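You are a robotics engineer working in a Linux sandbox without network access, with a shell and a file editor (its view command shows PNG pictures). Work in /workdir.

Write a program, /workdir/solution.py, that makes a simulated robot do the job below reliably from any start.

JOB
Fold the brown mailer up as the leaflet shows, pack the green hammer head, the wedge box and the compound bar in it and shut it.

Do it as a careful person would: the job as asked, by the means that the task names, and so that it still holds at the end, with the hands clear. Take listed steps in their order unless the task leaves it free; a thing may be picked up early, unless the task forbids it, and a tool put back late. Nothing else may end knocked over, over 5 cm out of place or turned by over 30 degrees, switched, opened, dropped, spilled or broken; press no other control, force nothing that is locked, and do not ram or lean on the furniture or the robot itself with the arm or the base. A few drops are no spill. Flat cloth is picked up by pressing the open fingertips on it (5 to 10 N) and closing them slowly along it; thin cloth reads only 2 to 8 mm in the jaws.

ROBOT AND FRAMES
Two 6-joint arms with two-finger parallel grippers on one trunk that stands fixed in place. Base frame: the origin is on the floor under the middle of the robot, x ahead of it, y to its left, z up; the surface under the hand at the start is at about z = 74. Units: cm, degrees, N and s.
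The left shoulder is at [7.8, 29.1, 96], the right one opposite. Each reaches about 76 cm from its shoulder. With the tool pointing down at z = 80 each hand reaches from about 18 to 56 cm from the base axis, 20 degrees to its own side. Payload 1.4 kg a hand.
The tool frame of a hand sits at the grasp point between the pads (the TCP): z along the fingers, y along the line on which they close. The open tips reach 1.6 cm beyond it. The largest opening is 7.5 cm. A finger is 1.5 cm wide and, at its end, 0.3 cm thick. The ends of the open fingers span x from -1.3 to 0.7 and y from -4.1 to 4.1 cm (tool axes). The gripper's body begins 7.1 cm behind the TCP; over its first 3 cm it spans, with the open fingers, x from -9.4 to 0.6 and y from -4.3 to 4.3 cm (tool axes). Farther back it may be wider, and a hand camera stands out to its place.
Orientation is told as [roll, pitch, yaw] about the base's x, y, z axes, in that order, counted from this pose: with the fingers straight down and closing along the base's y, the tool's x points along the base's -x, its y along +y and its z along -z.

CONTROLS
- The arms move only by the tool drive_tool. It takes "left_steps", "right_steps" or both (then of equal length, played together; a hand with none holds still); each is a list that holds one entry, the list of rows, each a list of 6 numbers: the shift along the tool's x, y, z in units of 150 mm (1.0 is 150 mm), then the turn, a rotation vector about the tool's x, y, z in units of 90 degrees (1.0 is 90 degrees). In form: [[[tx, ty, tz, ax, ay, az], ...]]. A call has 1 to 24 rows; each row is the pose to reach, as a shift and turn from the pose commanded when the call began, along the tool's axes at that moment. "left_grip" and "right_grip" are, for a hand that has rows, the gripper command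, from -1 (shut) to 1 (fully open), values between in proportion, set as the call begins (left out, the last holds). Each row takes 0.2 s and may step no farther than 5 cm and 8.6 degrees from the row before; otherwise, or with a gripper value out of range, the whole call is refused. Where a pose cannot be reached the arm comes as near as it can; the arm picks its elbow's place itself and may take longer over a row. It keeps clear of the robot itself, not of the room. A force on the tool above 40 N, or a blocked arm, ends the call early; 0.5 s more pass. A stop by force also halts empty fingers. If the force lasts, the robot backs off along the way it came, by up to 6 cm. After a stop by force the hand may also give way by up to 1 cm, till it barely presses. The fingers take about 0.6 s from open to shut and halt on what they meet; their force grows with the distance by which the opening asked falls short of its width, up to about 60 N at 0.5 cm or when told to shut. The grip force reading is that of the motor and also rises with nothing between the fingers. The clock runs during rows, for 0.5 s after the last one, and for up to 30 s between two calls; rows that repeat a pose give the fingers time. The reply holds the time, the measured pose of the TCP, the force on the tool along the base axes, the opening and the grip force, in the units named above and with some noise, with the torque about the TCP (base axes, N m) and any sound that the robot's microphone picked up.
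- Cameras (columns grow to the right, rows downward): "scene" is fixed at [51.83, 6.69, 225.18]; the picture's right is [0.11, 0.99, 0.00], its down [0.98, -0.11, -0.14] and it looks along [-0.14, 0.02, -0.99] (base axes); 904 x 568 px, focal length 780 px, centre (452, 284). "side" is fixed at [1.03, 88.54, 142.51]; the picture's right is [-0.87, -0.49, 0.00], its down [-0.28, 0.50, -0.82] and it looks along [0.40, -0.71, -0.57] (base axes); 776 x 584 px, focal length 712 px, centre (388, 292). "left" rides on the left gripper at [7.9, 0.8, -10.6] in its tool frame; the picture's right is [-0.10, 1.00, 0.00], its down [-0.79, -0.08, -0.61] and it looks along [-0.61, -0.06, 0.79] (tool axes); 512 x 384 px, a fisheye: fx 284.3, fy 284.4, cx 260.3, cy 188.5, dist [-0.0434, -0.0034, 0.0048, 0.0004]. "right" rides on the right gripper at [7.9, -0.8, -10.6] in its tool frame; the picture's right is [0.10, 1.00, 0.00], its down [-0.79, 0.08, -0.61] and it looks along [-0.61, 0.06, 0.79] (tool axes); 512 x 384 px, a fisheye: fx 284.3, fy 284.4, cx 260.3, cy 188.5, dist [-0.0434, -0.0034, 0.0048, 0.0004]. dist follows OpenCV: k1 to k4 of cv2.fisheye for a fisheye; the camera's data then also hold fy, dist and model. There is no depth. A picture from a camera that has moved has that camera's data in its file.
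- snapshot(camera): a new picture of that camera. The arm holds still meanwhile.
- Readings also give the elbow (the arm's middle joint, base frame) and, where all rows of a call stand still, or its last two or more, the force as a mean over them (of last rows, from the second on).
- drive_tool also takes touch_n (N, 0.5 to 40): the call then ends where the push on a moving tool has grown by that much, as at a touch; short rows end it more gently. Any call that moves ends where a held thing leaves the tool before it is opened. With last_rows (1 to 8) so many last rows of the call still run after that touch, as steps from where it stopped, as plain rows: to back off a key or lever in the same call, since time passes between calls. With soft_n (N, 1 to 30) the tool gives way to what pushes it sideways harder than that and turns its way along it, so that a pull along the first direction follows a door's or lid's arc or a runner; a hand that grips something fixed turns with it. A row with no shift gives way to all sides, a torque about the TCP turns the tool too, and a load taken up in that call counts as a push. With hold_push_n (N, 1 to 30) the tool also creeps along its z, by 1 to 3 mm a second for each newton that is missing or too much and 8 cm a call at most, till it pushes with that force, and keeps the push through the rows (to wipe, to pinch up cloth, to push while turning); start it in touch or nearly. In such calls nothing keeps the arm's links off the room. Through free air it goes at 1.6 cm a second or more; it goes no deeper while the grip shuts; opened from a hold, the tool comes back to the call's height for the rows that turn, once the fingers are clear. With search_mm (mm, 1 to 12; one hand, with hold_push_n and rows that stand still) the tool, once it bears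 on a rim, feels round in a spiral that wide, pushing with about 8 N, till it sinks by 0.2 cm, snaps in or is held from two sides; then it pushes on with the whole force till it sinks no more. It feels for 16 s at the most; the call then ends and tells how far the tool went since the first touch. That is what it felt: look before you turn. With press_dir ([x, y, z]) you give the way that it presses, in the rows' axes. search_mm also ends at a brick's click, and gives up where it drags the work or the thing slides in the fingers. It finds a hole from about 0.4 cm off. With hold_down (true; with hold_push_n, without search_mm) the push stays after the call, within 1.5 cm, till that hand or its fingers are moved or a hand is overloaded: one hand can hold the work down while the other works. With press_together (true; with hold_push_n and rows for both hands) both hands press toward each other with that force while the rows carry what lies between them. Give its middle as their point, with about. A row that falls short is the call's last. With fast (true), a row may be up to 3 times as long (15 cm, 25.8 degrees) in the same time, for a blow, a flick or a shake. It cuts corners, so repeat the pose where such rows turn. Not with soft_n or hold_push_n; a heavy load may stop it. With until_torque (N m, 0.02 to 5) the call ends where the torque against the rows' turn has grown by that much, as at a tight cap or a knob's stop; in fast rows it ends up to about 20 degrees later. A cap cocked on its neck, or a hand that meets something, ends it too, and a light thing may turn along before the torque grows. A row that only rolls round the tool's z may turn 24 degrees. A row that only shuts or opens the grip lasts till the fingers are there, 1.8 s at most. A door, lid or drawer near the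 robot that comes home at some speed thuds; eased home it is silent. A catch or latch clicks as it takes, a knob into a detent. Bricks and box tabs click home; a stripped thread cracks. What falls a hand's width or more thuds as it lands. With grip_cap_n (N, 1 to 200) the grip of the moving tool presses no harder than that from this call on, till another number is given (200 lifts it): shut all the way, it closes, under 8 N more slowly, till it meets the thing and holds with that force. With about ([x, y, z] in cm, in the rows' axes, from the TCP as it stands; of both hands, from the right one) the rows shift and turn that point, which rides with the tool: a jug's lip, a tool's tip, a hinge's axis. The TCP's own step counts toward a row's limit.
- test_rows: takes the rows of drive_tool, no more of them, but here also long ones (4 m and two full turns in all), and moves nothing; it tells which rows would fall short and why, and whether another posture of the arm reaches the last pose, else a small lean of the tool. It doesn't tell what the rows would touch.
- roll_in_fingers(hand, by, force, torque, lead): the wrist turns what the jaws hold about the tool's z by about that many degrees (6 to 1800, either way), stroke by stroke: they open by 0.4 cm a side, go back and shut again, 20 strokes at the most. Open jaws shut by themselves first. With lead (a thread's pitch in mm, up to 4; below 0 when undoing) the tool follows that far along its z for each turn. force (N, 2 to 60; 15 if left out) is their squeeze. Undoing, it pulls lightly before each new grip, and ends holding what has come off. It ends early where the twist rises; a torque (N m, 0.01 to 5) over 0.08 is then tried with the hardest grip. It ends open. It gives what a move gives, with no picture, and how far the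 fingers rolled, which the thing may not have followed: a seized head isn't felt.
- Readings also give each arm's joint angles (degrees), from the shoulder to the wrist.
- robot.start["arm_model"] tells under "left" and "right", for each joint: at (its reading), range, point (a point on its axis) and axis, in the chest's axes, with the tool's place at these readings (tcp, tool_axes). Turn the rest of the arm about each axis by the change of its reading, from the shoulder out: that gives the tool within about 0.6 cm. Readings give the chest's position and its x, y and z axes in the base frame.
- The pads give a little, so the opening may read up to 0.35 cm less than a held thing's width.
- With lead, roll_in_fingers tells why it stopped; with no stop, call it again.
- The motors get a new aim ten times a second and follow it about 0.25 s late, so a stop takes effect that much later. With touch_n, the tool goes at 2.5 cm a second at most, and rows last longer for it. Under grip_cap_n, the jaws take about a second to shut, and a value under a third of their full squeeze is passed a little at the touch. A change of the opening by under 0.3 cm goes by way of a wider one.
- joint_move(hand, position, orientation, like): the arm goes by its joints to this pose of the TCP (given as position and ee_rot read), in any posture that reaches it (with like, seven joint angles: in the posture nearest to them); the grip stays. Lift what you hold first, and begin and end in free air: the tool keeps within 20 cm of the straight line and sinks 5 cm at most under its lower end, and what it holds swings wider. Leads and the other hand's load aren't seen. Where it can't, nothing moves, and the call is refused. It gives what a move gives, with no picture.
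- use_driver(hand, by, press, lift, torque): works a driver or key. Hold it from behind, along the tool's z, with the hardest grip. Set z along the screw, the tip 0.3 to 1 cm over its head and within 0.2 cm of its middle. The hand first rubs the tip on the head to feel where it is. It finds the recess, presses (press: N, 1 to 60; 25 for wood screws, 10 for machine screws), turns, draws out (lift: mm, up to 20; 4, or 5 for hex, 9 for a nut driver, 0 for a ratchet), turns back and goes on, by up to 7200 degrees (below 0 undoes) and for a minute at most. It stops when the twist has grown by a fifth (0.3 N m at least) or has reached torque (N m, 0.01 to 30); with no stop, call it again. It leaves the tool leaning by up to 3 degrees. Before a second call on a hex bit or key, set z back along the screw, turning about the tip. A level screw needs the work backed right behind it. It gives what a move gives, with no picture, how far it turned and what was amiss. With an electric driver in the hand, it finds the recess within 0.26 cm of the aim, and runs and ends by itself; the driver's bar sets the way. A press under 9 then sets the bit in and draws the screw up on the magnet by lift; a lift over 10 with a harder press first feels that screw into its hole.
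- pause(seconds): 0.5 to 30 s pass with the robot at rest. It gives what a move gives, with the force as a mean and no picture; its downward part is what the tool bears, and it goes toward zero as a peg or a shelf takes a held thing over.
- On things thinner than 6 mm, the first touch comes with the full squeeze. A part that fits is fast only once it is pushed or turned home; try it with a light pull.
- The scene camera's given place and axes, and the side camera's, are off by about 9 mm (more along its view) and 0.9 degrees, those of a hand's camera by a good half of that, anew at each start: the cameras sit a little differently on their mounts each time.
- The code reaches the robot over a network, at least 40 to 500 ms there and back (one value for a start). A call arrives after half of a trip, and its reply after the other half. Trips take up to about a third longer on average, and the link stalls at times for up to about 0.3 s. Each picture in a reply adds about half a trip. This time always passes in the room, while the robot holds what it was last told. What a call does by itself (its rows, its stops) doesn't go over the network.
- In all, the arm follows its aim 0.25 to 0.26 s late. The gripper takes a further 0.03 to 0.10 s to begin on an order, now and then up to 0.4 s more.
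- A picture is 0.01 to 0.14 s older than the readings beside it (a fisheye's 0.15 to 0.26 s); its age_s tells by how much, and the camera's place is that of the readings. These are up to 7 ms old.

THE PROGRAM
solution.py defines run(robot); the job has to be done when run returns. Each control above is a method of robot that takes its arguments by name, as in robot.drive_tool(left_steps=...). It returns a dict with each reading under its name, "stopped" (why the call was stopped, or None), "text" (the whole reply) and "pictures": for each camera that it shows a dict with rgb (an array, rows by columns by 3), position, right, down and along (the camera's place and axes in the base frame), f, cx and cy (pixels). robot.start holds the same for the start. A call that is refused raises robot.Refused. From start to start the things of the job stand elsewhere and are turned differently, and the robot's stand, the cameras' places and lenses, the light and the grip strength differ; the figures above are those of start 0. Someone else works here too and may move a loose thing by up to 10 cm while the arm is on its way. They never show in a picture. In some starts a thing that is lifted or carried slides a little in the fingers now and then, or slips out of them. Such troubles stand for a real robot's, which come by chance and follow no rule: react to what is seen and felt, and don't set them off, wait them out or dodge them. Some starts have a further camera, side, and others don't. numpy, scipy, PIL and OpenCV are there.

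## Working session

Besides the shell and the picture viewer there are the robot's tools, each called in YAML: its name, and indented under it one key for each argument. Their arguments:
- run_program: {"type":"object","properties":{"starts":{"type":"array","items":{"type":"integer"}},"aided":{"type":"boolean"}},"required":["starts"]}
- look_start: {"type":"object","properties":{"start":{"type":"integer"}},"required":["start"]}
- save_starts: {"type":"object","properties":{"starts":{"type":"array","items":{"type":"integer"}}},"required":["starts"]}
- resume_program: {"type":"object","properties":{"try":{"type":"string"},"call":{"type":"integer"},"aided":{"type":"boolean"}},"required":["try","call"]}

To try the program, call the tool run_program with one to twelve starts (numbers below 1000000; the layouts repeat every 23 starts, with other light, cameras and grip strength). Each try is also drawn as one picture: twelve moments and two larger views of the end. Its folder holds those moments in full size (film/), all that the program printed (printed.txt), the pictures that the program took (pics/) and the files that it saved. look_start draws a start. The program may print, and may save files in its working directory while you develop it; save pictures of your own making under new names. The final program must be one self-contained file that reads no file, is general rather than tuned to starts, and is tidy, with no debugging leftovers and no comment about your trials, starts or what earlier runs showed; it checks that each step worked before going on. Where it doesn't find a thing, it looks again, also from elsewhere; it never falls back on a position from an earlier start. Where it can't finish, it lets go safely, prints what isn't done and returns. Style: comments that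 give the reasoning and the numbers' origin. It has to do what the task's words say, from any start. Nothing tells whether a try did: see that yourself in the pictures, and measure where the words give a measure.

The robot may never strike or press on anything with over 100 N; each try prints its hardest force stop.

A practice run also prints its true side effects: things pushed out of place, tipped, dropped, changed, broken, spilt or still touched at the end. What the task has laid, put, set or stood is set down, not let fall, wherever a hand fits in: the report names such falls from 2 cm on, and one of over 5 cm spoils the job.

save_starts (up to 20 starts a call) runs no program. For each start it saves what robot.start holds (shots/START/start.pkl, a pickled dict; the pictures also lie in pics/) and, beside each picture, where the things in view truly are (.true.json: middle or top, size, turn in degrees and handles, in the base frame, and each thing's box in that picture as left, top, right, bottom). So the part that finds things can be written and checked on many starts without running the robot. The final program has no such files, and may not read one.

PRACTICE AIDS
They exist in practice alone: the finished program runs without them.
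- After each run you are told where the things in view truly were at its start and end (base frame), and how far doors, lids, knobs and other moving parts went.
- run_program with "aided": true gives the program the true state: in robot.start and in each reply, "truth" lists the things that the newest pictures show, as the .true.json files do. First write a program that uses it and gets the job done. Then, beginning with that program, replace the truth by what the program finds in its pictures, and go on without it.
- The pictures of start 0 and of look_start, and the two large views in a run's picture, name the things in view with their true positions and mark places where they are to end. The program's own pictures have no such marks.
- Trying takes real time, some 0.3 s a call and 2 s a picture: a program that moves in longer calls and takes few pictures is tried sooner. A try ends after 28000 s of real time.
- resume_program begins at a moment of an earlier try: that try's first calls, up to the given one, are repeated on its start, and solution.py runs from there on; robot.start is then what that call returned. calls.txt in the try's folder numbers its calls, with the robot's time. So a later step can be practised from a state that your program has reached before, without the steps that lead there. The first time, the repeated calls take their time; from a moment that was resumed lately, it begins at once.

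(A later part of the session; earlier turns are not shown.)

View /workdir/v/a.png

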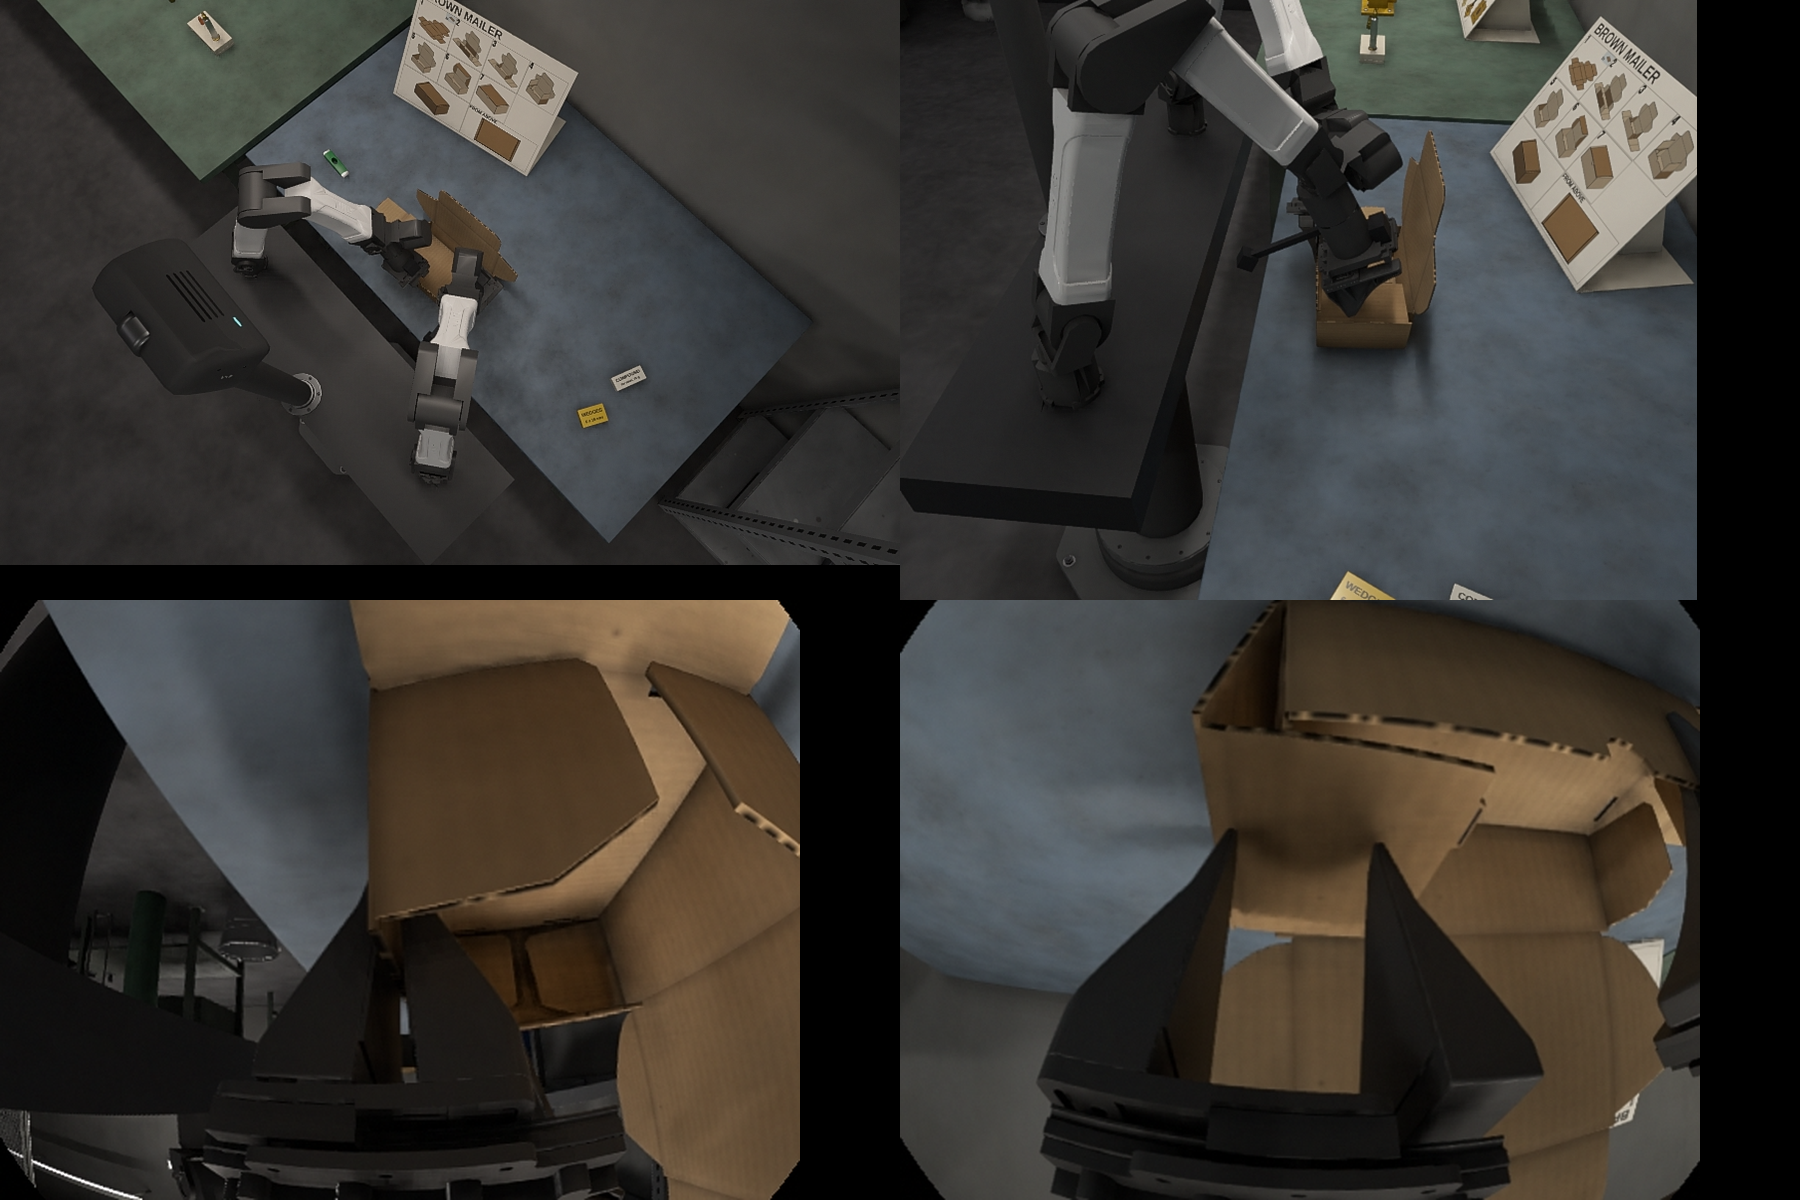

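run_program:
  starts: [812,813,814,815,816,817,818,819,820,821,822]

```text
start 812: the program ran to its end; ended at 714 s after 682 calls; force stops 0; side effects: none; picture: runs/120_start812/film.png
truly, at the start (base frame, cm): brown mailer middle [34.9, 0.9, 74.1], turned -90.0 degrees; green hammer head middle [40.5, 47.3, 75.1], turned -118.0 degrees; brown mailer inside top [35.3, 0.9, 74.3], turned -90.0 degrees; wedge box middle [23.8, -25.0, 74.9], turned 45.0 degrees; compound bar middle [46.6, -31.4, 74.9], turned 21.0 degrees; brown mailer left outer wall middle [34.9, 14.6, 74.1], turned to 0.0 degrees (shut 90.0, open 0.0); brown mailer left front ear middle [25.6, 13.6, 74.1], turned to -0.0 degrees (shut 90.0, open 0.0); brown mailer left wall top middle [34.9, 18.2, 74.1], turned to 0.0 degrees (shut 90.0, open 0.0); brown mailer front wall middle [25.4, 0.9, 74.1], turned to 0.0 degrees (shut 90.0, open 0.0); brown mailer left inner wall middle [34.9, 21.9, 74.1], turned to 0.0 degrees (shut 90.0, open 0.0); brown mailer left back ear middle [44.3, 13.6, 74.1], turned to 0.0 degrees (shut 90.0, open 0.0); brown mailer right front ear middle [25.5, -11.9, 74.1], turned to -0.0 degrees (shut 90.0, open 0.0); brown mailer back wall middle [44.4, 0.9, 74.1], turned to -0.0 degrees (shut 90.0, open 0.0); brown mailer right outer wall middle [34.9, -12.8, 74.1], turned to 0.0 degrees (shut 90.0, open 0.0); brown mailer right wall top middle [34.9, -16.5, 74.1], turned to 0.0 degrees (shut 90.0, open 0.0); brown mailer right inner wall middle [34.9, -20.2, 74.1], turned to 0.0 degrees (shut 90.0, open 0.0)
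truly, at the end (base frame, cm): brown mailer right wall top middle [38.5, -10.4, 80.9], turned to 81.2 degrees (shut 90.0, open 0.0); brown mailer left wall top middle [38.3, 9.6, 80.9], turned to 80.8 degrees (shut 90.0, open 0.0); brown mailer right front ear middle [34.9, -10.5, 77.5], turned to 89.5 degrees (shut 90.0, open 0.0); brown mailer right outer wall middle [38.5, -10.8, 77.5], turned to 89.7 degrees (shut 90.0, open 0.0); brown mailer right inner wall middle [38.5, -10.1, 77.7], turned to 98.1 degrees (shut 90.0, open 0.0); brown mailer right lid wing middle [38.5, -9.6, 78.1], turned to 90.8 degrees (shut 90.0, open 0.0); brown mailer left front ear middle [34.7, 9.6, 77.5], turned to 89.5 degrees (shut 90.0, open 0.0); brown mailer left outer wall middle [38.3, 9.9, 77.5], turned to 89.7 degrees (shut 90.0, open 0.0); brown mailer left inner wall middle [38.3, 9.2, 77.7], turned to 98.5 degrees (shut 90.0, open 0.0); brown mailer lid middle [38.4, -0.4, 80.6], turned to 91.1 degrees (shut 90.0, open 0.0); brown mailer front wall middle [32.0, -0.5, 77.5], turned to 86.8 degrees (shut 90.0, open 0.0); brown mailer tuck flap middle [32.5, -0.5, 77.4], turned to 88.5 degrees (shut 90.0, open 0.0); brown mailer back wall middle [44.5, -0.4, 77.5], turned to 91.1 degrees (shut 90.0, open 0.0); leaflet middle [69.3, 48.2, 87.3], turned -95.0 degrees
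truly, parts that move: brown mailer left outer wall turns from 90 (shut) to 0 (open) degrees: 0 at the start, -0.1 to 90.4 on the way, 89.7 at the end; brown mailer left front ear turns from 90 (shut) to 0 (open) degrees: -0 at the start, -3.9 to 150.9 on the way, 89.5 at the end; brown mailer left wall top turns from 90 (shut) to 0 (open) degrees: 0 at the start, -0.1 to 95.9 on the way, 80.8 at the end; brown mailer front wall turns from 90 (shut) to 0 (open) degrees: 0 at the start, 0 to 139.6 on the way, 86.8 at the end; brown mailer left inner wall turns from 90 (shut) to 0 (open) degrees: 0 at the start, 0 to 101.6 on the way, 98.5 at the end; brown mailer left back ear turns from 90 (shut) to 0 (open) degrees: 0 at the start, -8.1 to 140.7 on the way, 89.6 at the end; brown mailer right front ear turns from 90 (shut) to 0 (open) degrees: -0 at the start, -3.9 to 150.2 on the way, 89.5 at the end; brown mailer back wall turns from 90 (shut) to 0 (open) degrees: -0 at the start, -0.1 to 140.6 on the way, 91.1 at the end
Trouble with the step 'pack the wedge box': stopped in row 14 (right hand): the held thing left the tool; the commanded pose is now the measured one.
The mailer is folded, packed and shut.

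start 813: the program ran to its end; ended at 920 s after 689 calls; force stops 0; side effects: none; picture: runs/120_start813/film.png
truly, at the start (base frame, cm): brown mailer middle [42.8, 3.6, 74.1], turned -136.0 degrees; green hammer head middle [56.0, 27.2, 75.1], turned 154.0 degrees; brown mailer inside top [43.1, 3.3, 74.3], turned -136.0 degrees; wedge box middle [30.7, -32.1, 74.9], turned 45.0 degrees; compound bar middle [49.9, -27.4, 74.9], turned 1.0 degrees; brown mailer right back ear middle [40.2, -12.0, 74.1], turned to 0.0 degrees (shut 90.0, open 0.0); brown mailer front wall middle [36.2, 10.4, 74.1], turned to 0.0 degrees (shut 90.0, open 0.0); brown mailer right inner wall middle [27.7, -11.0, 74.1], turned to 0.0 degrees (shut 90.0, open 0.0); brown mailer right wall top middle [30.3, -8.5, 74.1], turned to 0.0 degrees (shut 90.0, open 0.0); brown mailer right lid wing middle [47.6, -18.1, 74.1], turned to 0.0 degrees (shut 90.0, open 0.0); brown mailer right outer wall middle [33.0, -5.9, 74.1], turned to 0.0 degrees (shut 90.0, open 0.0); brown mailer right front ear middle [27.1, 1.4, 74.1], turned to -0.0 degrees (shut 90.0, open 0.0); brown mailer left front ear middle [45.4, 19.2, 74.1], turned to -0.0 degrees (shut 90.0, open 0.0); brown mailer back wall middle [49.4, -3.2, 74.1], turned to -0.0 degrees (shut 90.0, open 0.0); brown mailer left outer wall middle [52.6, 13.2, 74.1], turned to 0.0 degrees (shut 90.0, open 0.0); brown mailer lid middle [55.9, -9.9, 74.1], turned to -0.0 degrees (shut 90.0, open 0.0)
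truly, at the end (base frame, cm): brown mailer middle [38.4, -0.9, 74.1], turned -91.0 degrees; brown mailer right wall top middle [38.2, -10.9, 80.9], turned to 81.1 degrees (shut 90.0, open 0.0); brown mailer left wall top middle [38.6, 9.2, 80.9], turned to 81.4 degrees (shut 90.0, open 0.0); brown mailer right outer wall middle [38.2, -11.2, 77.5], turned to 89.7 degrees (shut 90.0, open 0.0); brown mailer right front ear middle [34.6, -10.8, 77.5], turned to 89.5 degrees (shut 90.0, open 0.0); brown mailer right inner wall middle [38.2, -10.5, 77.7], turned to 98.2 degrees (shut 90.0, open 0.0); brown mailer right lid wing middle [38.3, -10.0, 78.1], turned to 90.4 degrees (shut 90.0, open 0.0); brown mailer left front ear middle [35.0, 9.2, 77.5], turned to 89.5 degrees (shut 90.0, open 0.0); brown mailer left outer wall middle [38.6, 9.5, 77.5], turned to 89.6 degrees (shut 90.0, open 0.0); brown mailer left inner wall middle [38.5, 8.8, 77.7], turned to 97.9 degrees (shut 90.0, open 0.0); brown mailer lid middle [38.4, -0.9, 80.6], turned to 91.1 degrees (shut 90.0, open 0.0); brown mailer front wall middle [32.0, -0.7, 77.5], turned to 86.5 degrees (shut 90.0, open 0.0); brown mailer tuck flap middle [32.5, -0.8, 77.4], turned to 88.5 degrees (shut 90.0, open 0.0); brown mailer back wall middle [44.5, -0.9, 77.5], turned to 91.1 degrees (shut 90.0, open 0.0); leaflet middle [75.0, 44.2, 87.3], turned -80.0 degrees
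truly, parts that move: brown mailer right back ear turns from 90 (shut) to 0 (open) degrees: 0 at the start, -11.3 to 141.4 on the way, 89.6 at the end; brown mailer front wall turns from 90 (shut) to 0 (open) degrees: 0 at the start, 0 to 139.1 on the way, 86.5 at the end; brown mailer right inner wall turns from 90 (shut) to 0 (open) degrees: 0 at the start, 0 to 107.9 on the way, 98.2 at the end; brown mailer right wall top turns from 90 (shut) to 0 (open) degrees: 0 at the start, -0.1 to 99.3 on the way, 81.1 at the end; brown mailer right lid wing turns from 90 (shut) to 0 (open) degrees: 0 at the start, 0 to 170.8 on the way, 90.4 at the end; brown mailer right outer wall turns from 90 (shut) to 0 (open) degrees: 0 at the start, 0 to 90.4 on the way, 89.7 at the end; brown mailer right front ear turns from 90 (shut) to 0 (open) degrees: -0 at the start, -3.6 to 148.4 on the way, 89.5 at the end; brown mailer left front ear turns from 90 (shut) to 0 (open) degrees: -0 at the start, -3.6 to 150.4 on the way, 89.5 at the end
Trouble with the step 'clear the wedge box away': the fingers closed to 0.0 cm on the wedge box.
The mailer is folded, packed and shut.

start 814: the program ran to its end; ended at 886 s after 672 calls; force stops 0; side effects: none; picture: runs/120_start814/film.png
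truly, at the start (base frame, cm): brown mailer middle [47.6, 5.2, 74.1], turned 4.0 degrees; green hammer head middle [49.3, 45.9, 75.1], turned -5.0 degrees; brown mailer inside top [47.6, 5.6, 74.3], turned 4.0 degrees; wedge box middle [44.2, -36.3, 74.9], turned 147.0 degrees; compound bar middle [34.7, -33.2, 74.9], turned 22.0 degrees; brown mailer left back ear middle [34.3, 13.7, 74.1], turned to 0.0 degrees (shut 90.0, open 0.0); brown mailer left wall top middle [30.3, 4.1, 74.1], turned to 0.0 degrees (shut 90.0, open 0.0); brown mailer left outer wall middle [33.9, 4.3, 74.1], turned to 0.0 degrees (shut 90.0, open 0.0); brown mailer left inner wall middle [26.6, 3.8, 74.1], turned to 0.0 degrees (shut 90.0, open 0.0); brown mailer left lid wing middle [34.6, 23.3, 74.1], turned to 0.0 degrees (shut 90.0, open 0.0); brown mailer back wall middle [47.0, 14.7, 74.1], turned to -0.0 degrees (shut 90.0, open 0.0); brown mailer left front ear middle [35.5, -5.0, 74.1], turned to -0.0 degrees (shut 90.0, open 0.0); brown mailer lid middle [46.3, 24.0, 74.1], turned to -0.0 degrees (shut 90.0, open 0.0); brown mailer front wall middle [48.3, -4.2, 74.1], turned to 0.0 degrees (shut 90.0, open 0.0); brown mailer tuck flap middle [45.7, 33.0, 74.1], turned to -0.0 degrees (shut 90.0, open 0.0); brown mailer right back ear middle [59.7, 15.5, 74.1], turned to 0.0 degrees (shut 90.0, open 0.0)
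truly, at the end (base frame, cm): brown mailer right wall top middle [38.4, -11.0, 80.9], turned to 81.4 degrees (shut 90.0, open 0.0); brown mailer left wall top middle [38.5, 9.0, 80.9], turned to 81.7 degrees (shut 90.0, open 0.0); brown mailer right front ear middle [34.8, -11.0, 77.5], turned to 89.5 degrees (shut 90.0, open 0.0); brown mailer right outer wall middle [38.4, -11.4, 77.5], turned to 89.6 degrees (shut 90.0, open 0.0); brown mailer right inner wall middle [38.4, -10.6, 77.7], turned to 97.9 degrees (shut 90.0, open 0.0); brown mailer left front ear middle [35.0, 9.0, 77.5], turned to 89.5 degrees (shut 90.0, open 0.0); brown mailer left outer wall middle [38.5, 9.3, 77.5], turned to 89.6 degrees (shut 90.0, open 0.0); brown mailer left inner wall middle [38.5, 8.6, 77.6], turned to 97.6 degrees (shut 90.0, open 0.0); brown mailer lid middle [38.5, -1.0, 80.6], turned to 91.1 degrees (shut 90.0, open 0.0); brown mailer front wall middle [32.1, -1.0, 77.5], turned to 86.7 degrees (shut 90.0, open 0.0); brown mailer tuck flap middle [32.6, -1.0, 77.4], turned to 88.5 degrees (shut 90.0, open 0.0); brown mailer back wall middle [44.5, -1.1, 77.5], turned to 91.1 degrees (shut 90.0, open 0.0)
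truly, parts that move: brown mailer left back ear turns from 90 (shut) to 0 (open) degrees: 0 at the start, -6.9 to 141.8 on the way, 89.6 at the end; brown mailer left wall top turns from 90 (shut) to 0 (open) degrees: 0 at the start, -0.1 to 97.8 on the way, 81.7 at the end; brown mailer left outer wall turns from 90 (shut) to 0 (open) degrees: 0 at the start, -0.1 to 90.4 on the way, 89.6 at the end; brown mailer left inner wall turns from 90 (shut) to 0 (open) degrees: 0 at the start, 0 to 100.8 on the way, 97.6 at the end; brown mailer left lid wing turns from 90 (shut) to 0 (open) degrees: 0 at the start, 0 to 172 on the way, 91.4 at the end; brown mailer back wall turns from 90 (shut) to 0 (open) degrees: -0 at the start, -0.1 to 139.7 on the way, 91.1 at the end; brown mailer left front ear turns from 90 (shut) to 0 (open) degrees: -0 at the start, -4 to 150 on the way, 89.5 at the end; brown mailer lid turns from 90 (shut) to 0 (open) degrees: -0 at the start, -1.9 to 91.1 on the way, 91.1 at the end
The mailer is folded, packed and shut.

start 815: the program ran to its end; ended at 765 s after 694 calls; force stops 0; side effects: none; picture: runs/120_start815/film.png
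truly, at the start (base frame, cm): brown mailer middle [45.4, -4.0, 74.1], turned -86.0 degrees; green hammer head middle [52.4, 30.5, 75.1], turned -176.0 degrees; brown mailer inside top [45.8, -4.0, 74.3], turned -86.0 degrees; wedge box middle [43.5, -36.4, 74.9], turned -125.0 degrees; compound bar middle [70.1, -34.7, 74.9], turned -15.0 degrees; brown mailer left front ear middle [35.1, 8.0, 74.1], turned to -0.0 degrees (shut 90.0, open 0.0); brown mailer front wall middle [36.0, -4.7, 74.1], turned to 0.0 degrees (shut 90.0, open 0.0); brown mailer left outer wall middle [44.4, 9.6, 74.1], turned to 0.0 degrees (shut 90.0, open 0.0); brown mailer left wall top middle [44.1, 13.3, 74.1], turned to 0.0 degrees (shut 90.0, open 0.0); brown mailer left inner wall middle [43.9, 16.9, 74.1], turned to 0.0 degrees (shut 90.0, open 0.0); brown mailer right front ear middle [37.0, -17.4, 74.1], turned to -0.0 degrees (shut 90.0, open 0.0); brown mailer left back ear middle [53.8, 9.4, 74.1], turned to 0.0 degrees (shut 90.0, open 0.0); brown mailer back wall middle [54.9, -3.3, 74.1], turned to -0.0 degrees (shut 90.0, open 0.0); brown mailer right outer wall middle [46.5, -17.7, 74.1], turned to 0.0 degrees (shut 90.0, open 0.0); brown mailer right wall top middle [46.7, -21.4, 74.1], turned to 0.0 degrees (shut 90.0, open 0.0); brown mailer right back ear middle [55.7, -16.0, 74.1], turned to 0.0 degrees (shut 90.0, open 0.0)
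truly, at the end (base frame, cm): brown mailer right wall top middle [37.9, -11.1, 80.9], turned to 81.9 degrees (shut 90.0, open 0.0); brown mailer left wall top middle [38.0, 9.0, 80.9], turned to 81.4 degrees (shut 90.0, open 0.0); brown mailer right front ear middle [34.3, -11.0, 77.5], turned to 89.5 degrees (shut 90.0, open 0.0); brown mailer right outer wall middle [37.9, -11.4, 77.5], turned to 89.6 degrees (shut 90.0, open 0.0); brown mailer right inner wall middle [37.9, -10.7, 77.6], turned to 97.4 degrees (shut 90.0, open 0.0); brown mailer right lid wing middle [37.9, -10.2, 78.1], turned to 90.7 degrees (shut 90.0, open 0.0); brown mailer left front ear middle [34.4, 9.0, 77.5], turned to 89.5 degrees (shut 90.0, open 0.0); brown mailer left outer wall middle [38.0, 9.3, 77.5], turned to 89.6 degrees (shut 90.0, open 0.0); brown mailer left inner wall middle [38.0, 8.6, 77.7], turned to 97.9 degrees (shut 90.0, open 0.0); brown mailer left lid wing middle [38.0, 8.2, 78.1], turned to 89.9 degrees (shut 90.0, open 0.0); brown mailer lid middle [37.9, -1.0, 80.6], turned to 91.1 degrees (shut 90.0, open 0.0); brown mailer front wall middle [31.6, -1.0, 77.5], turned to 86.5 degrees (shut 90.0, open 0.0); brown mailer tuck flap middle [32.0, -1.0, 77.4], turned to 88.5 degrees (shut 90.0, open 0.0); brown mailer back wall middle [44.0, -1.1, 77.5], turned to 91.1 degrees (shut 90.0, open 0.0)
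truly, parts that move: brown mailer left front ear turns from 90 (shut) to 0 (open) degrees: -0 at the start, -3.7 to 150 on the way, 89.5 at the end; brown mailer front wall turns from 90 (shut) to 0 (open) degrees: 0 at the start, 0 to 139.6 on the way, 86.5 at the end; brown mailer left outer wall turns from 90 (shut) to 0 (open) degrees: 0 at the start, -0.1 to 90.4 on the way, 89.6 at the end; brown mailer left wall top turns from 90 (shut) to 0 (open) degrees: 0 at the start, -0.3 to 95.4 on the way, 81.4 at the end; brown mailer left inner wall turns from 90 (shut) to 0 (open) degrees: 0 at the start, 0 to 105.8 on the way, 97.9 at the end; brown mailer right front ear turns from 90 (shut) to 0 (open) degrees: -0 at the start, -3.7 to 151.6 on the way, 89.5 at the end; brown mailer left back ear turns from 90 (shut) to 0 (open) degrees: 0 at the start, -9.1 to 142 on the way, 89.6 at the end; brown mailer back wall turns from 90 (shut) to 0 (open) degrees: -0 at the start, -0.1 to 141.1 on the way, 91.1 at the end
Trouble with the step 'clear the green hammer head away': the fingers closed to 0.02 cm on the green hammer head.
The mailer is folded, packed and shut.

start 816: the program ran to its end; ended at 714 s after 650 calls; force stops 1, the hardest at 40 N; side effects: none; picture: runs/120_start816/film.png
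truly, at the start (base frame, cm): brown mailer middle [40.1, -2.9, 74.1], turned -60.0 degrees; green hammer head middle [54.1, 44.7, 75.1], turned -176.0 degrees; brown mailer inside top [40.4, -2.7, 74.3], turned -60.0 degrees; wedge box middle [33.2, -22.1, 74.9], turned -35.0 degrees; compound bar middle [62.1, -19.1, 74.9], turned 109.0 degrees; brown mailer left wall top middle [31.4, 12.1, 74.1], turned to 0.0 degrees (shut 90.0, open 0.0); brown mailer left outer wall middle [33.2, 8.9, 74.1], turned to 0.0 degrees (shut 90.0, open 0.0); brown mailer left inner wall middle [29.5, 15.3, 74.1], turned to 0.0 degrees (shut 90.0, open 0.0); brown mailer left front ear middle [25.6, 3.4, 74.1], turned to -0.0 degrees (shut 90.0, open 0.0); brown mailer left back ear middle [41.8, 12.8, 74.1], turned to 0.0 degrees (shut 90.0, open 0.0); brown mailer front wall middle [31.9, -7.7, 74.1], turned to 0.0 degrees (shut 90.0, open 0.0); brown mailer back wall middle [48.3, 1.9, 74.1], turned to -0.0 degrees (shut 90.0, open 0.0); brown mailer left lid wing middle [50.6, 16.7, 74.1], turned to 0.0 degrees (shut 90.0, open 0.0); brown mailer lid middle [56.4, 6.6, 74.1], turned to -0.0 degrees (shut 90.0, open 0.0); brown mailer right outer wall middle [47.0, -14.8, 74.1], turned to 0.0 degrees (shut 90.0, open 0.0); brown mailer right front ear middle [38.4, -18.6, 74.1], turned to -0.0 degrees (shut 90.0, open 0.0)
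truly, at the end (base frame, cm): brown mailer right wall top middle [37.9, -10.8, 80.9], turned to 81.8 degrees (shut 90.0, open 0.0); brown mailer left wall top middle [37.9, 9.2, 80.9], turned to 81.6 degrees (shut 90.0, open 0.0); brown mailer right front ear middle [34.3, -10.8, 77.5], turned to 89.5 degrees (shut 90.0, open 0.0); brown mailer right outer wall middle [37.9, -11.2, 77.5], turned to 89.6 degrees (shut 90.0, open 0.0); brown mailer right inner wall middle [37.9, -10.4, 77.6], turned to 97.5 degrees (shut 90.0, open 0.0); brown mailer right lid wing middle [38.0, -9.8, 78.1], turned to 95.8 degrees (shut 90.0, open 0.0); brown mailer left front ear middle [34.3, 9.2, 77.5], turned to 89.5 degrees (shut 90.0, open 0.0); brown mailer left outer wall middle [37.9, 9.5, 77.5], turned to 89.6 degrees (shut 90.0, open 0.0); brown mailer left inner wall middle [37.9, 8.8, 77.6], turned to 97.7 degrees (shut 90.0, open 0.0); brown mailer lid middle [37.9, -0.8, 80.6], turned to 91.1 degrees (shut 90.0, open 0.0); brown mailer front wall middle [31.6, -0.8, 77.5], turned to 86.6 degrees (shut 90.0, open 0.0); brown mailer tuck flap middle [32.0, -0.8, 77.4], turned to 88.5 degrees (shut 90.0, open 0.0); brown mailer back wall middle [44.0, -0.8, 77.5], turned to 91.1 degrees (shut 90.0, open 0.0)
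truly, parts that move: brown mailer left wall top turns from 90 (shut) to 0 (open) degrees: 0 at the start, -0.1 to 96.6 on the way, 81.6 at the end; brown mailer left outer wall turns from 90 (shut) to 0 (open) degrees: 0 at the start, -0.1 to 90.4 on the way, 89.6 at the end; brown mailer left inner wall turns from 90 (shut) to 0 (open) degrees: 0 at the start, 0 to 101.4 on the way, 97.7 at the end; brown mailer left front ear turns from 90 (shut) to 0 (open) degrees: -0 at the start, -3.9 to 149.2 on the way, 89.5 at the end; brown mailer left back ear turns from 90 (shut) to 0 (open) degrees: 0 at the start, -9.6 to 142.6 on the way, 89.6 at the end; brown mailer front wall turns from 90 (shut) to 0 (open) degrees: 0 at the start, 0 to 139.4 on the way, 86.6 at the end; brown mailer back wall turns from 90 (shut) to 0 (open) degrees: -0 at the start, -0.1 to 141.2 on the way, 91.1 at the end; brown mailer left lid wing turns from 90 (shut) to 0 (open) degrees: 0 at the start, 0 to 172 on the way, 90.8 at the end
The mailer is folded, packed and shut.

start 817: the program ran to its end; ended at 721 s after 682 calls; force stops 1, the hardest at 40 N; side effects: none; picture: runs/120_start817/film.png
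truly, at the start (base frame, cm): brown mailer middle [36.8, 13.2, 74.1], turned 79.0 degrees; green hammer head middle [41.1, 40.8, 75.1], turned -73.0 degrees; brown mailer inside top [36.4, 13.3, 74.3], turned 79.0 degrees; wedge box middle [52.0, -25.3, 74.9], turned 179.0 degrees; compound bar middle [39.1, -31.3, 74.9], turned 20.0 degrees; brown mailer back wall middle [27.4, 15.0, 74.1], turned to -0.0 degrees (shut 90.0, open 0.0); brown mailer left inner wall middle [32.7, -7.4, 74.1], turned to 0.0 degrees (shut 90.0, open 0.0); brown mailer left wall top middle [33.4, -3.9, 74.1], turned to 0.0 degrees (shut 90.0, open 0.0); brown mailer left back ear middle [25.1, 2.5, 74.1], turned to 0.0 degrees (shut 90.0, open 0.0); brown mailer left outer wall middle [34.1, -0.2, 74.1], turned to 0.0 degrees (shut 90.0, open 0.0); brown mailer lid middle [18.3, 16.8, 74.1], turned to -0.0 degrees (shut 90.0, open 0.0); brown mailer right back ear middle [30.0, 27.5, 74.1], turned to 0.0 degrees (shut 90.0, open 0.0); brown mailer left lid wing middle [15.9, 5.4, 74.1], turned to 0.0 degrees (shut 90.0, open 0.0); brown mailer front wall middle [46.1, 11.4, 74.1], turned to 0.0 degrees (shut 90.0, open 0.0); brown mailer right outer wall middle [39.4, 26.7, 74.1], turned to 0.0 degrees (shut 90.0, open 0.0); brown mailer right lid wing middle [20.4, 28.3, 74.1], turned to 0.0 degrees (shut 90.0, open 0.0)
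truly, at the end (base frame, cm): brown mailer right wall top middle [38.0, -10.3, 80.9], turned to 82.1 degrees (shut 90.0, open 0.0); brown mailer left wall top middle [38.2, 9.7, 80.9], turned to 81.1 degrees (shut 90.0, open 0.0); brown mailer right front ear middle [34.4, -10.3, 77.5], turned to 89.5 degrees (shut 90.0, open 0.0); brown mailer right outer wall middle [38.0, -10.7, 77.5], turned to 89.6 degrees (shut 90.0, open 0.0); brown mailer right inner wall middle [38.0, -10.0, 77.6], turned to 97.2 degrees (shut 90.0, open 0.0); brown mailer left front ear middle [34.6, 9.7, 77.5], turned to 89.5 degrees (shut 90.0, open 0.0); brown mailer left outer wall middle [38.2, 10.0, 77.5], turned to 89.7 degrees (shut 90.0, open 0.0); brown mailer left inner wall middle [38.2, 9.3, 77.7], turned to 98.2 degrees (shut 90.0, open 0.0); brown mailer lid middle [38.1, -0.3, 80.6], turned to 91.1 degrees (shut 90.0, open 0.0); brown mailer front wall middle [31.7, -0.3, 77.5], turned to 86.3 degrees (shut 90.0, open 0.0); brown mailer tuck flap middle [32.2, -0.3, 77.4], turned to 88.5 degrees (shut 90.0, open 0.0); brown mailer back wall middle [44.2, -0.4, 77.5], turned to 91.1 degrees (shut 90.0, open 0.0); leaflet middle [74.9, 42.8, 87.3], turned -82.0 degrees
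truly, parts that move: brown mailer back wall turns from 90 (shut) to 0 (open) degrees: -0 at the start, -0.1 to 141.4 on the way, 91.1 at the end; brown mailer left inner wall turns from 90 (shut) to 0 (open) degrees: 0 at the start, 0 to 100.4 on the way, 98.2 at the end; brown mailer left wall top turns from 90 (shut) to 0 (open) degrees: 0 at the start, -0.1 to 97.3 on the way, 81.1 at the end; brown mailer left back ear turns from 90 (shut) to 0 (open) degrees: 0 at the start, -9.9 to 142 on the way, 89.6 at the end; brown mailer left outer wall turns from 90 (shut) to 0 (open) degrees: 0 at the start, -0.1 to 90.4 on the way, 89.7 at the end; brown mailer lid turns from 90 (shut) to 0 (open) degrees: -0 at the start, -2.5 to 91.1 on the way, 91.1 at the end; brown mailer right back ear turns from 90 (shut) to 0 (open) degrees: 0 at the start, -9.8 to 142 on the way, 89.6 at the end; brown mailer left lid wing turns from 90 (shut) to 0 (open) degrees: 0 at the start, 0 to 172 on the way, 95.9 at the end
The mailer is folded, packed and shut.

start 818: the program ran to its end; ended at 809 s after 640 calls; force stops 0; side effects: none; picture: runs/120_start818/film.png
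truly, at the start (base frame, cm): brown mailer middle [38.8, -6.9, 74.1], turned -86.0 degrees; green hammer head middle [44.2, 27.2, 75.1], turned -168.0 degrees; brown mailer inside top [39.2, -6.9, 74.3], turned -86.0 degrees; wedge box middle [50.4, -40.8, 74.9], turned 160.0 degrees; compound bar middle [60.4, -31.4, 74.9], turned -178.0 degrees; brown mailer left front ear middle [28.6, 5.2, 74.1], turned to -0.0 degrees (shut 90.0, open 0.0); brown mailer front wall middle [29.3, -7.5, 74.1], turned to 0.0 degrees (shut 90.0, open 0.0); brown mailer left outer wall middle [37.9, 6.7, 74.1], turned to 0.0 degrees (shut 90.0, open 0.0); brown mailer left wall top middle [37.7, 10.4, 74.1], turned to 0.0 degrees (shut 90.0, open 0.0); brown mailer left inner wall middle [37.5, 14.0, 74.1], turned to 0.0 degrees (shut 90.0, open 0.0); brown mailer right front ear middle [30.2, -20.3, 74.1], turned to -0.0 degrees (shut 90.0, open 0.0); brown mailer right wall top middle [39.9, -24.3, 74.1], turned to 0.0 degrees (shut 90.0, open 0.0); brown mailer right inner wall middle [40.1, -27.9, 74.1], turned to 0.0 degrees (shut 90.0, open 0.0); brown mailer right outer wall middle [39.6, -20.6, 74.1], turned to 0.0 degrees (shut 90.0, open 0.0); brown mailer left back ear middle [47.3, 6.4, 74.1], turned to 0.0 degrees (shut 90.0, open 0.0); brown mailer back wall middle [48.3, -6.4, 74.1], turned to -0.0 degrees (shut 90.0, open 0.0)
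truly, at the end (base frame, cm): brown mailer right wall top middle [37.1, -10.5, 80.9], turned to 80.8 degrees (shut 90.0, open 0.0); brown mailer left wall top middle [36.7, 9.6, 80.9], turned to 81.8 degrees (shut 90.0, open 0.0); brown mailer right front ear middle [33.5, -10.5, 77.5], turned to 89.5 degrees (shut 90.0, open 0.0); brown mailer right outer wall middle [37.1, -10.8, 77.5], turned to 89.7 degrees (shut 90.0, open 0.0); brown mailer left outer wall middle [36.7, 9.9, 77.5], turned to 89.6 degrees (shut 90.0, open 0.0); brown mailer left front ear middle [33.1, 9.5, 77.5], turned to 89.5 degrees (shut 90.0, open 0.0); brown mailer right inner wall middle [37.1, -10.1, 77.7], turned to 98.5 degrees (shut 90.0, open 0.0); brown mailer left inner wall middle [36.7, 9.2, 77.6], turned to 97.5 degrees (shut 90.0, open 0.0); brown mailer lid middle [36.9, -0.5, 80.6], turned to 91.1 degrees (shut 90.0, open 0.0); brown mailer front wall middle [30.6, -0.6, 77.5], turned to 86.8 degrees (shut 90.0, open 0.0); brown mailer tuck flap middle [31.0, -0.6, 77.4], turned to 88.5 degrees (shut 90.0, open 0.0); brown mailer back wall middle [43.0, -0.3, 77.5], turned to 91.1 degrees (shut 90.0, open 0.0)
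truly, parts that move: brown mailer left front ear turns from 90 (shut) to 0 (open) degrees: -0 at the start, -4 to 151.8 on the way, 89.5 at the end; brown mailer front wall turns from 90 (shut) to 0 (open) degrees: 0 at the start, 0 to 139.8 on the way, 86.8 at the end; brown mailer left outer wall turns from 90 (shut) to 0 (open) degrees: 0 at the start, -0.1 to 90.4 on the way, 89.6 at the end; brown mailer left wall top turns from 90 (shut) to 0 (open) degrees: 0 at the start, -0.1 to 97.1 on the way, 81.8 at the end; brown mailer left inner wall turns from 90 (shut) to 0 (open) degrees: 0 at the start, 0 to 102.1 on the way, 97.5 at the end; brown mailer right front ear turns from 90 (shut) to 0 (open) degrees: -0 at the start, -4 to 151 on the way, 89.5 at the end; brown mailer right wall top turns from 90 (shut) to 0 (open) degrees: 0 at the start, -0.1 to 92.9 on the way, 80.8 at the end; brown mailer right inner wall turns from 90 (shut) to 0 (open) degrees: 0 at the start, 0 to 102.6 on the way, 98.5 at the end
The mailer is folded, packed and shut.

start 819: the program ran to its end; ended at 906 s after 686 calls; force stops 0; side effects: none; picture: runs/120_start819/film.png
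truly, at the start (base frame, cm): brown mailer middle [32.9, 4.4, 74.1], turned -115.0 degrees; green hammer head middle [46.6, 39.5, 75.1], turned 157.0 degrees; brown mailer inside top [33.2, 4.2, 74.3], turned -115.0 degrees; wedge box middle [31.4, -31.2, 74.9], turned -168.0 degrees; compound bar middle [42.0, -30.1, 74.9], turned 36.0 degrees; brown mailer front wall middle [24.3, 8.4, 74.1], turned to 0.0 degrees (shut 90.0, open 0.0); brown mailer left front ear middle [29.8, 19.9, 74.1], turned to -0.0 degrees (shut 90.0, open 0.0); brown mailer left outer wall middle [38.7, 16.8, 74.1], turned to 0.0 degrees (shut 90.0, open 0.0); brown mailer left wall top middle [40.2, 20.2, 74.1], turned to 0.0 degrees (shut 90.0, open 0.0); brown mailer back wall middle [41.5, 0.4, 74.1], turned to -0.0 degrees (shut 90.0, open 0.0); brown mailer left back ear middle [46.7, 12.0, 74.1], turned to 0.0 degrees (shut 90.0, open 0.0); brown mailer left inner wall middle [41.7, 23.5, 74.1], turned to 0.0 degrees (shut 90.0, open 0.0); brown mailer right front ear middle [19.0, -3.2, 74.1], turned to -0.0 degrees (shut 90.0, open 0.0); brown mailer right outer wall middle [27.1, -8.0, 74.1], turned to 0.0 degrees (shut 90.0, open 0.0); brown mailer right back ear middle [36.0, -11.1, 74.1], turned to 0.0 degrees (shut 90.0, open 0.0); brown mailer right wall top middle [25.5, -11.4, 74.1], turned to 0.0 degrees (shut 90.0, open 0.0)
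truly, at the end (base frame, cm): brown mailer right wall top middle [37.1, -11.1, 80.9], turned to 81.3 degrees (shut 90.0, open 0.0); brown mailer left wall top middle [37.8, 8.9, 80.9], turned to 81.4 degrees (shut 90.0, open 0.0); brown mailer right outer wall middle [37.1, -11.4, 77.5], turned to 89.6 degrees (shut 90.0, open 0.0); brown mailer right front ear middle [33.6, -11.0, 77.5], turned to 89.5 degrees (shut 90.0, open 0.0); brown mailer right inner wall middle [37.1, -10.7, 77.7], turned to 98.0 degrees (shut 90.0, open 0.0); brown mailer right lid wing middle [37.2, -10.0, 78.1], turned to 97.0 degrees (shut 90.0, open 0.0); brown mailer left front ear middle [34.2, 9.1, 77.5], turned to 89.5 degrees (shut 90.0, open 0.0); brown mailer left outer wall middle [37.8, 9.3, 77.5], turned to 89.6 degrees (shut 90.0, open 0.0); brown mailer left inner wall middle [37.7, 8.6, 77.7], turned to 97.9 degrees (shut 90.0, open 0.0); brown mailer lid middle [37.5, -1.1, 80.6], turned to 91.1 degrees (shut 90.0, open 0.0); brown mailer front wall middle [31.1, -0.9, 77.5], turned to 86.8 degrees (shut 90.0, open 0.0); brown mailer tuck flap middle [31.5, -0.9, 77.4], turned to 88.5 degrees (shut 90.0, open 0.0); brown mailer back wall middle [43.5, -1.3, 77.5], turned to 91.1 degrees (shut 90.0, open 0.0); leaflet middle [73.4, 39.6, 87.3], turned -81.0 degrees
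truly, parts that move: brown mailer front wall turns from 90 (shut) to 0 (open) degrees: 0 at the start, 0 to 139.4 on the way, 86.8 at the end; brown mailer left front ear turns from 90 (shut) to 0 (open) degrees: -0 at the start, -3.8 to 151.1 on the way, 89.5 at the end; brown mailer left outer wall turns from 90 (shut) to 0 (open) degrees: 0 at the start, -0.1 to 90.4 on the way, 89.6 at the end; brown mailer left wall top turns from 90 (shut) to 0 (open) degrees: 0 at the start, -0.1 to 98 on the way, 81.4 at the end; brown mailer back wall turns from 90 (shut) to 0 (open) degrees: -0 at the start, -0.1 to 143.3 on the way, 91.1 at the end; brown mailer left back ear turns from 90 (shut) to 0 (open) degrees: 0 at the start, -13.1 to 144.1 on the way, 89.6 at the end; brown mailer left inner wall turns from 90 (shut) to 0 (open) degrees: 0 at the start, 0 to 104.8 on the way, 97.9 at the end; brown mailer right front ear turns from 90 (shut) to 0 (open) degrees: -0 at the start, -3.8 to 151 on the way, 89.5 at the end
Trouble with the step 'clear the compound bar away': the fingers closed to 0.0 cm on the compound bar.
The mailer is folded, packed and shut.

start 820: the program ran to its end; ended at 838 s after 677 calls; force stops 0; side effects: none; picture: runs/120_start820/film.png
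truly, at the start (base frame, cm): brown mailer middle [30.0, 9.9, 74.1], turned -63.0 degrees; green hammer head middle [22.6, 37.2, 75.1], turned 107.0 degrees; brown mailer inside top [30.4, 10.1, 74.3], turned -63.0 degrees; wedge box middle [47.5, -20.8, 74.9], turned 154.0 degrees; compound bar middle [34.4, -19.1, 74.9], turned -40.0 degrees; brown mailer left back ear middle [32.6, 25.5, 74.1], turned to 0.0 degrees (shut 90.0, open 0.0); brown mailer back wall middle [38.5, 14.2, 74.1], turned to -0.0 degrees (shut 90.0, open 0.0); brown mailer left outer wall middle [23.8, 22.1, 74.1], turned to 0.0 degrees (shut 90.0, open 0.0); brown mailer left lid wing middle [41.6, 28.9, 74.1], turned to 0.0 degrees (shut 90.0, open 0.0); brown mailer left wall top middle [22.2, 25.4, 74.1], turned to 0.0 degrees (shut 90.0, open 0.0); brown mailer lid middle [46.8, 18.4, 74.1], turned to -0.0 degrees (shut 90.0, open 0.0); brown mailer left inner wall middle [20.5, 28.6, 74.1], turned to 0.0 degrees (shut 90.0, open 0.0); brown mailer left front ear middle [15.9, 17.0, 74.1], turned to -0.0 degrees (shut 90.0, open 0.0); brown mailer front wall middle [21.6, 5.6, 74.1], turned to 0.0 degrees (shut 90.0, open 0.0); brown mailer right back ear middle [44.1, 2.7, 74.1], turned to 0.0 degrees (shut 90.0, open 0.0); brown mailer tuck flap middle [54.8, 22.4, 74.1], turned to -0.0 degrees (shut 90.0, open 0.0)
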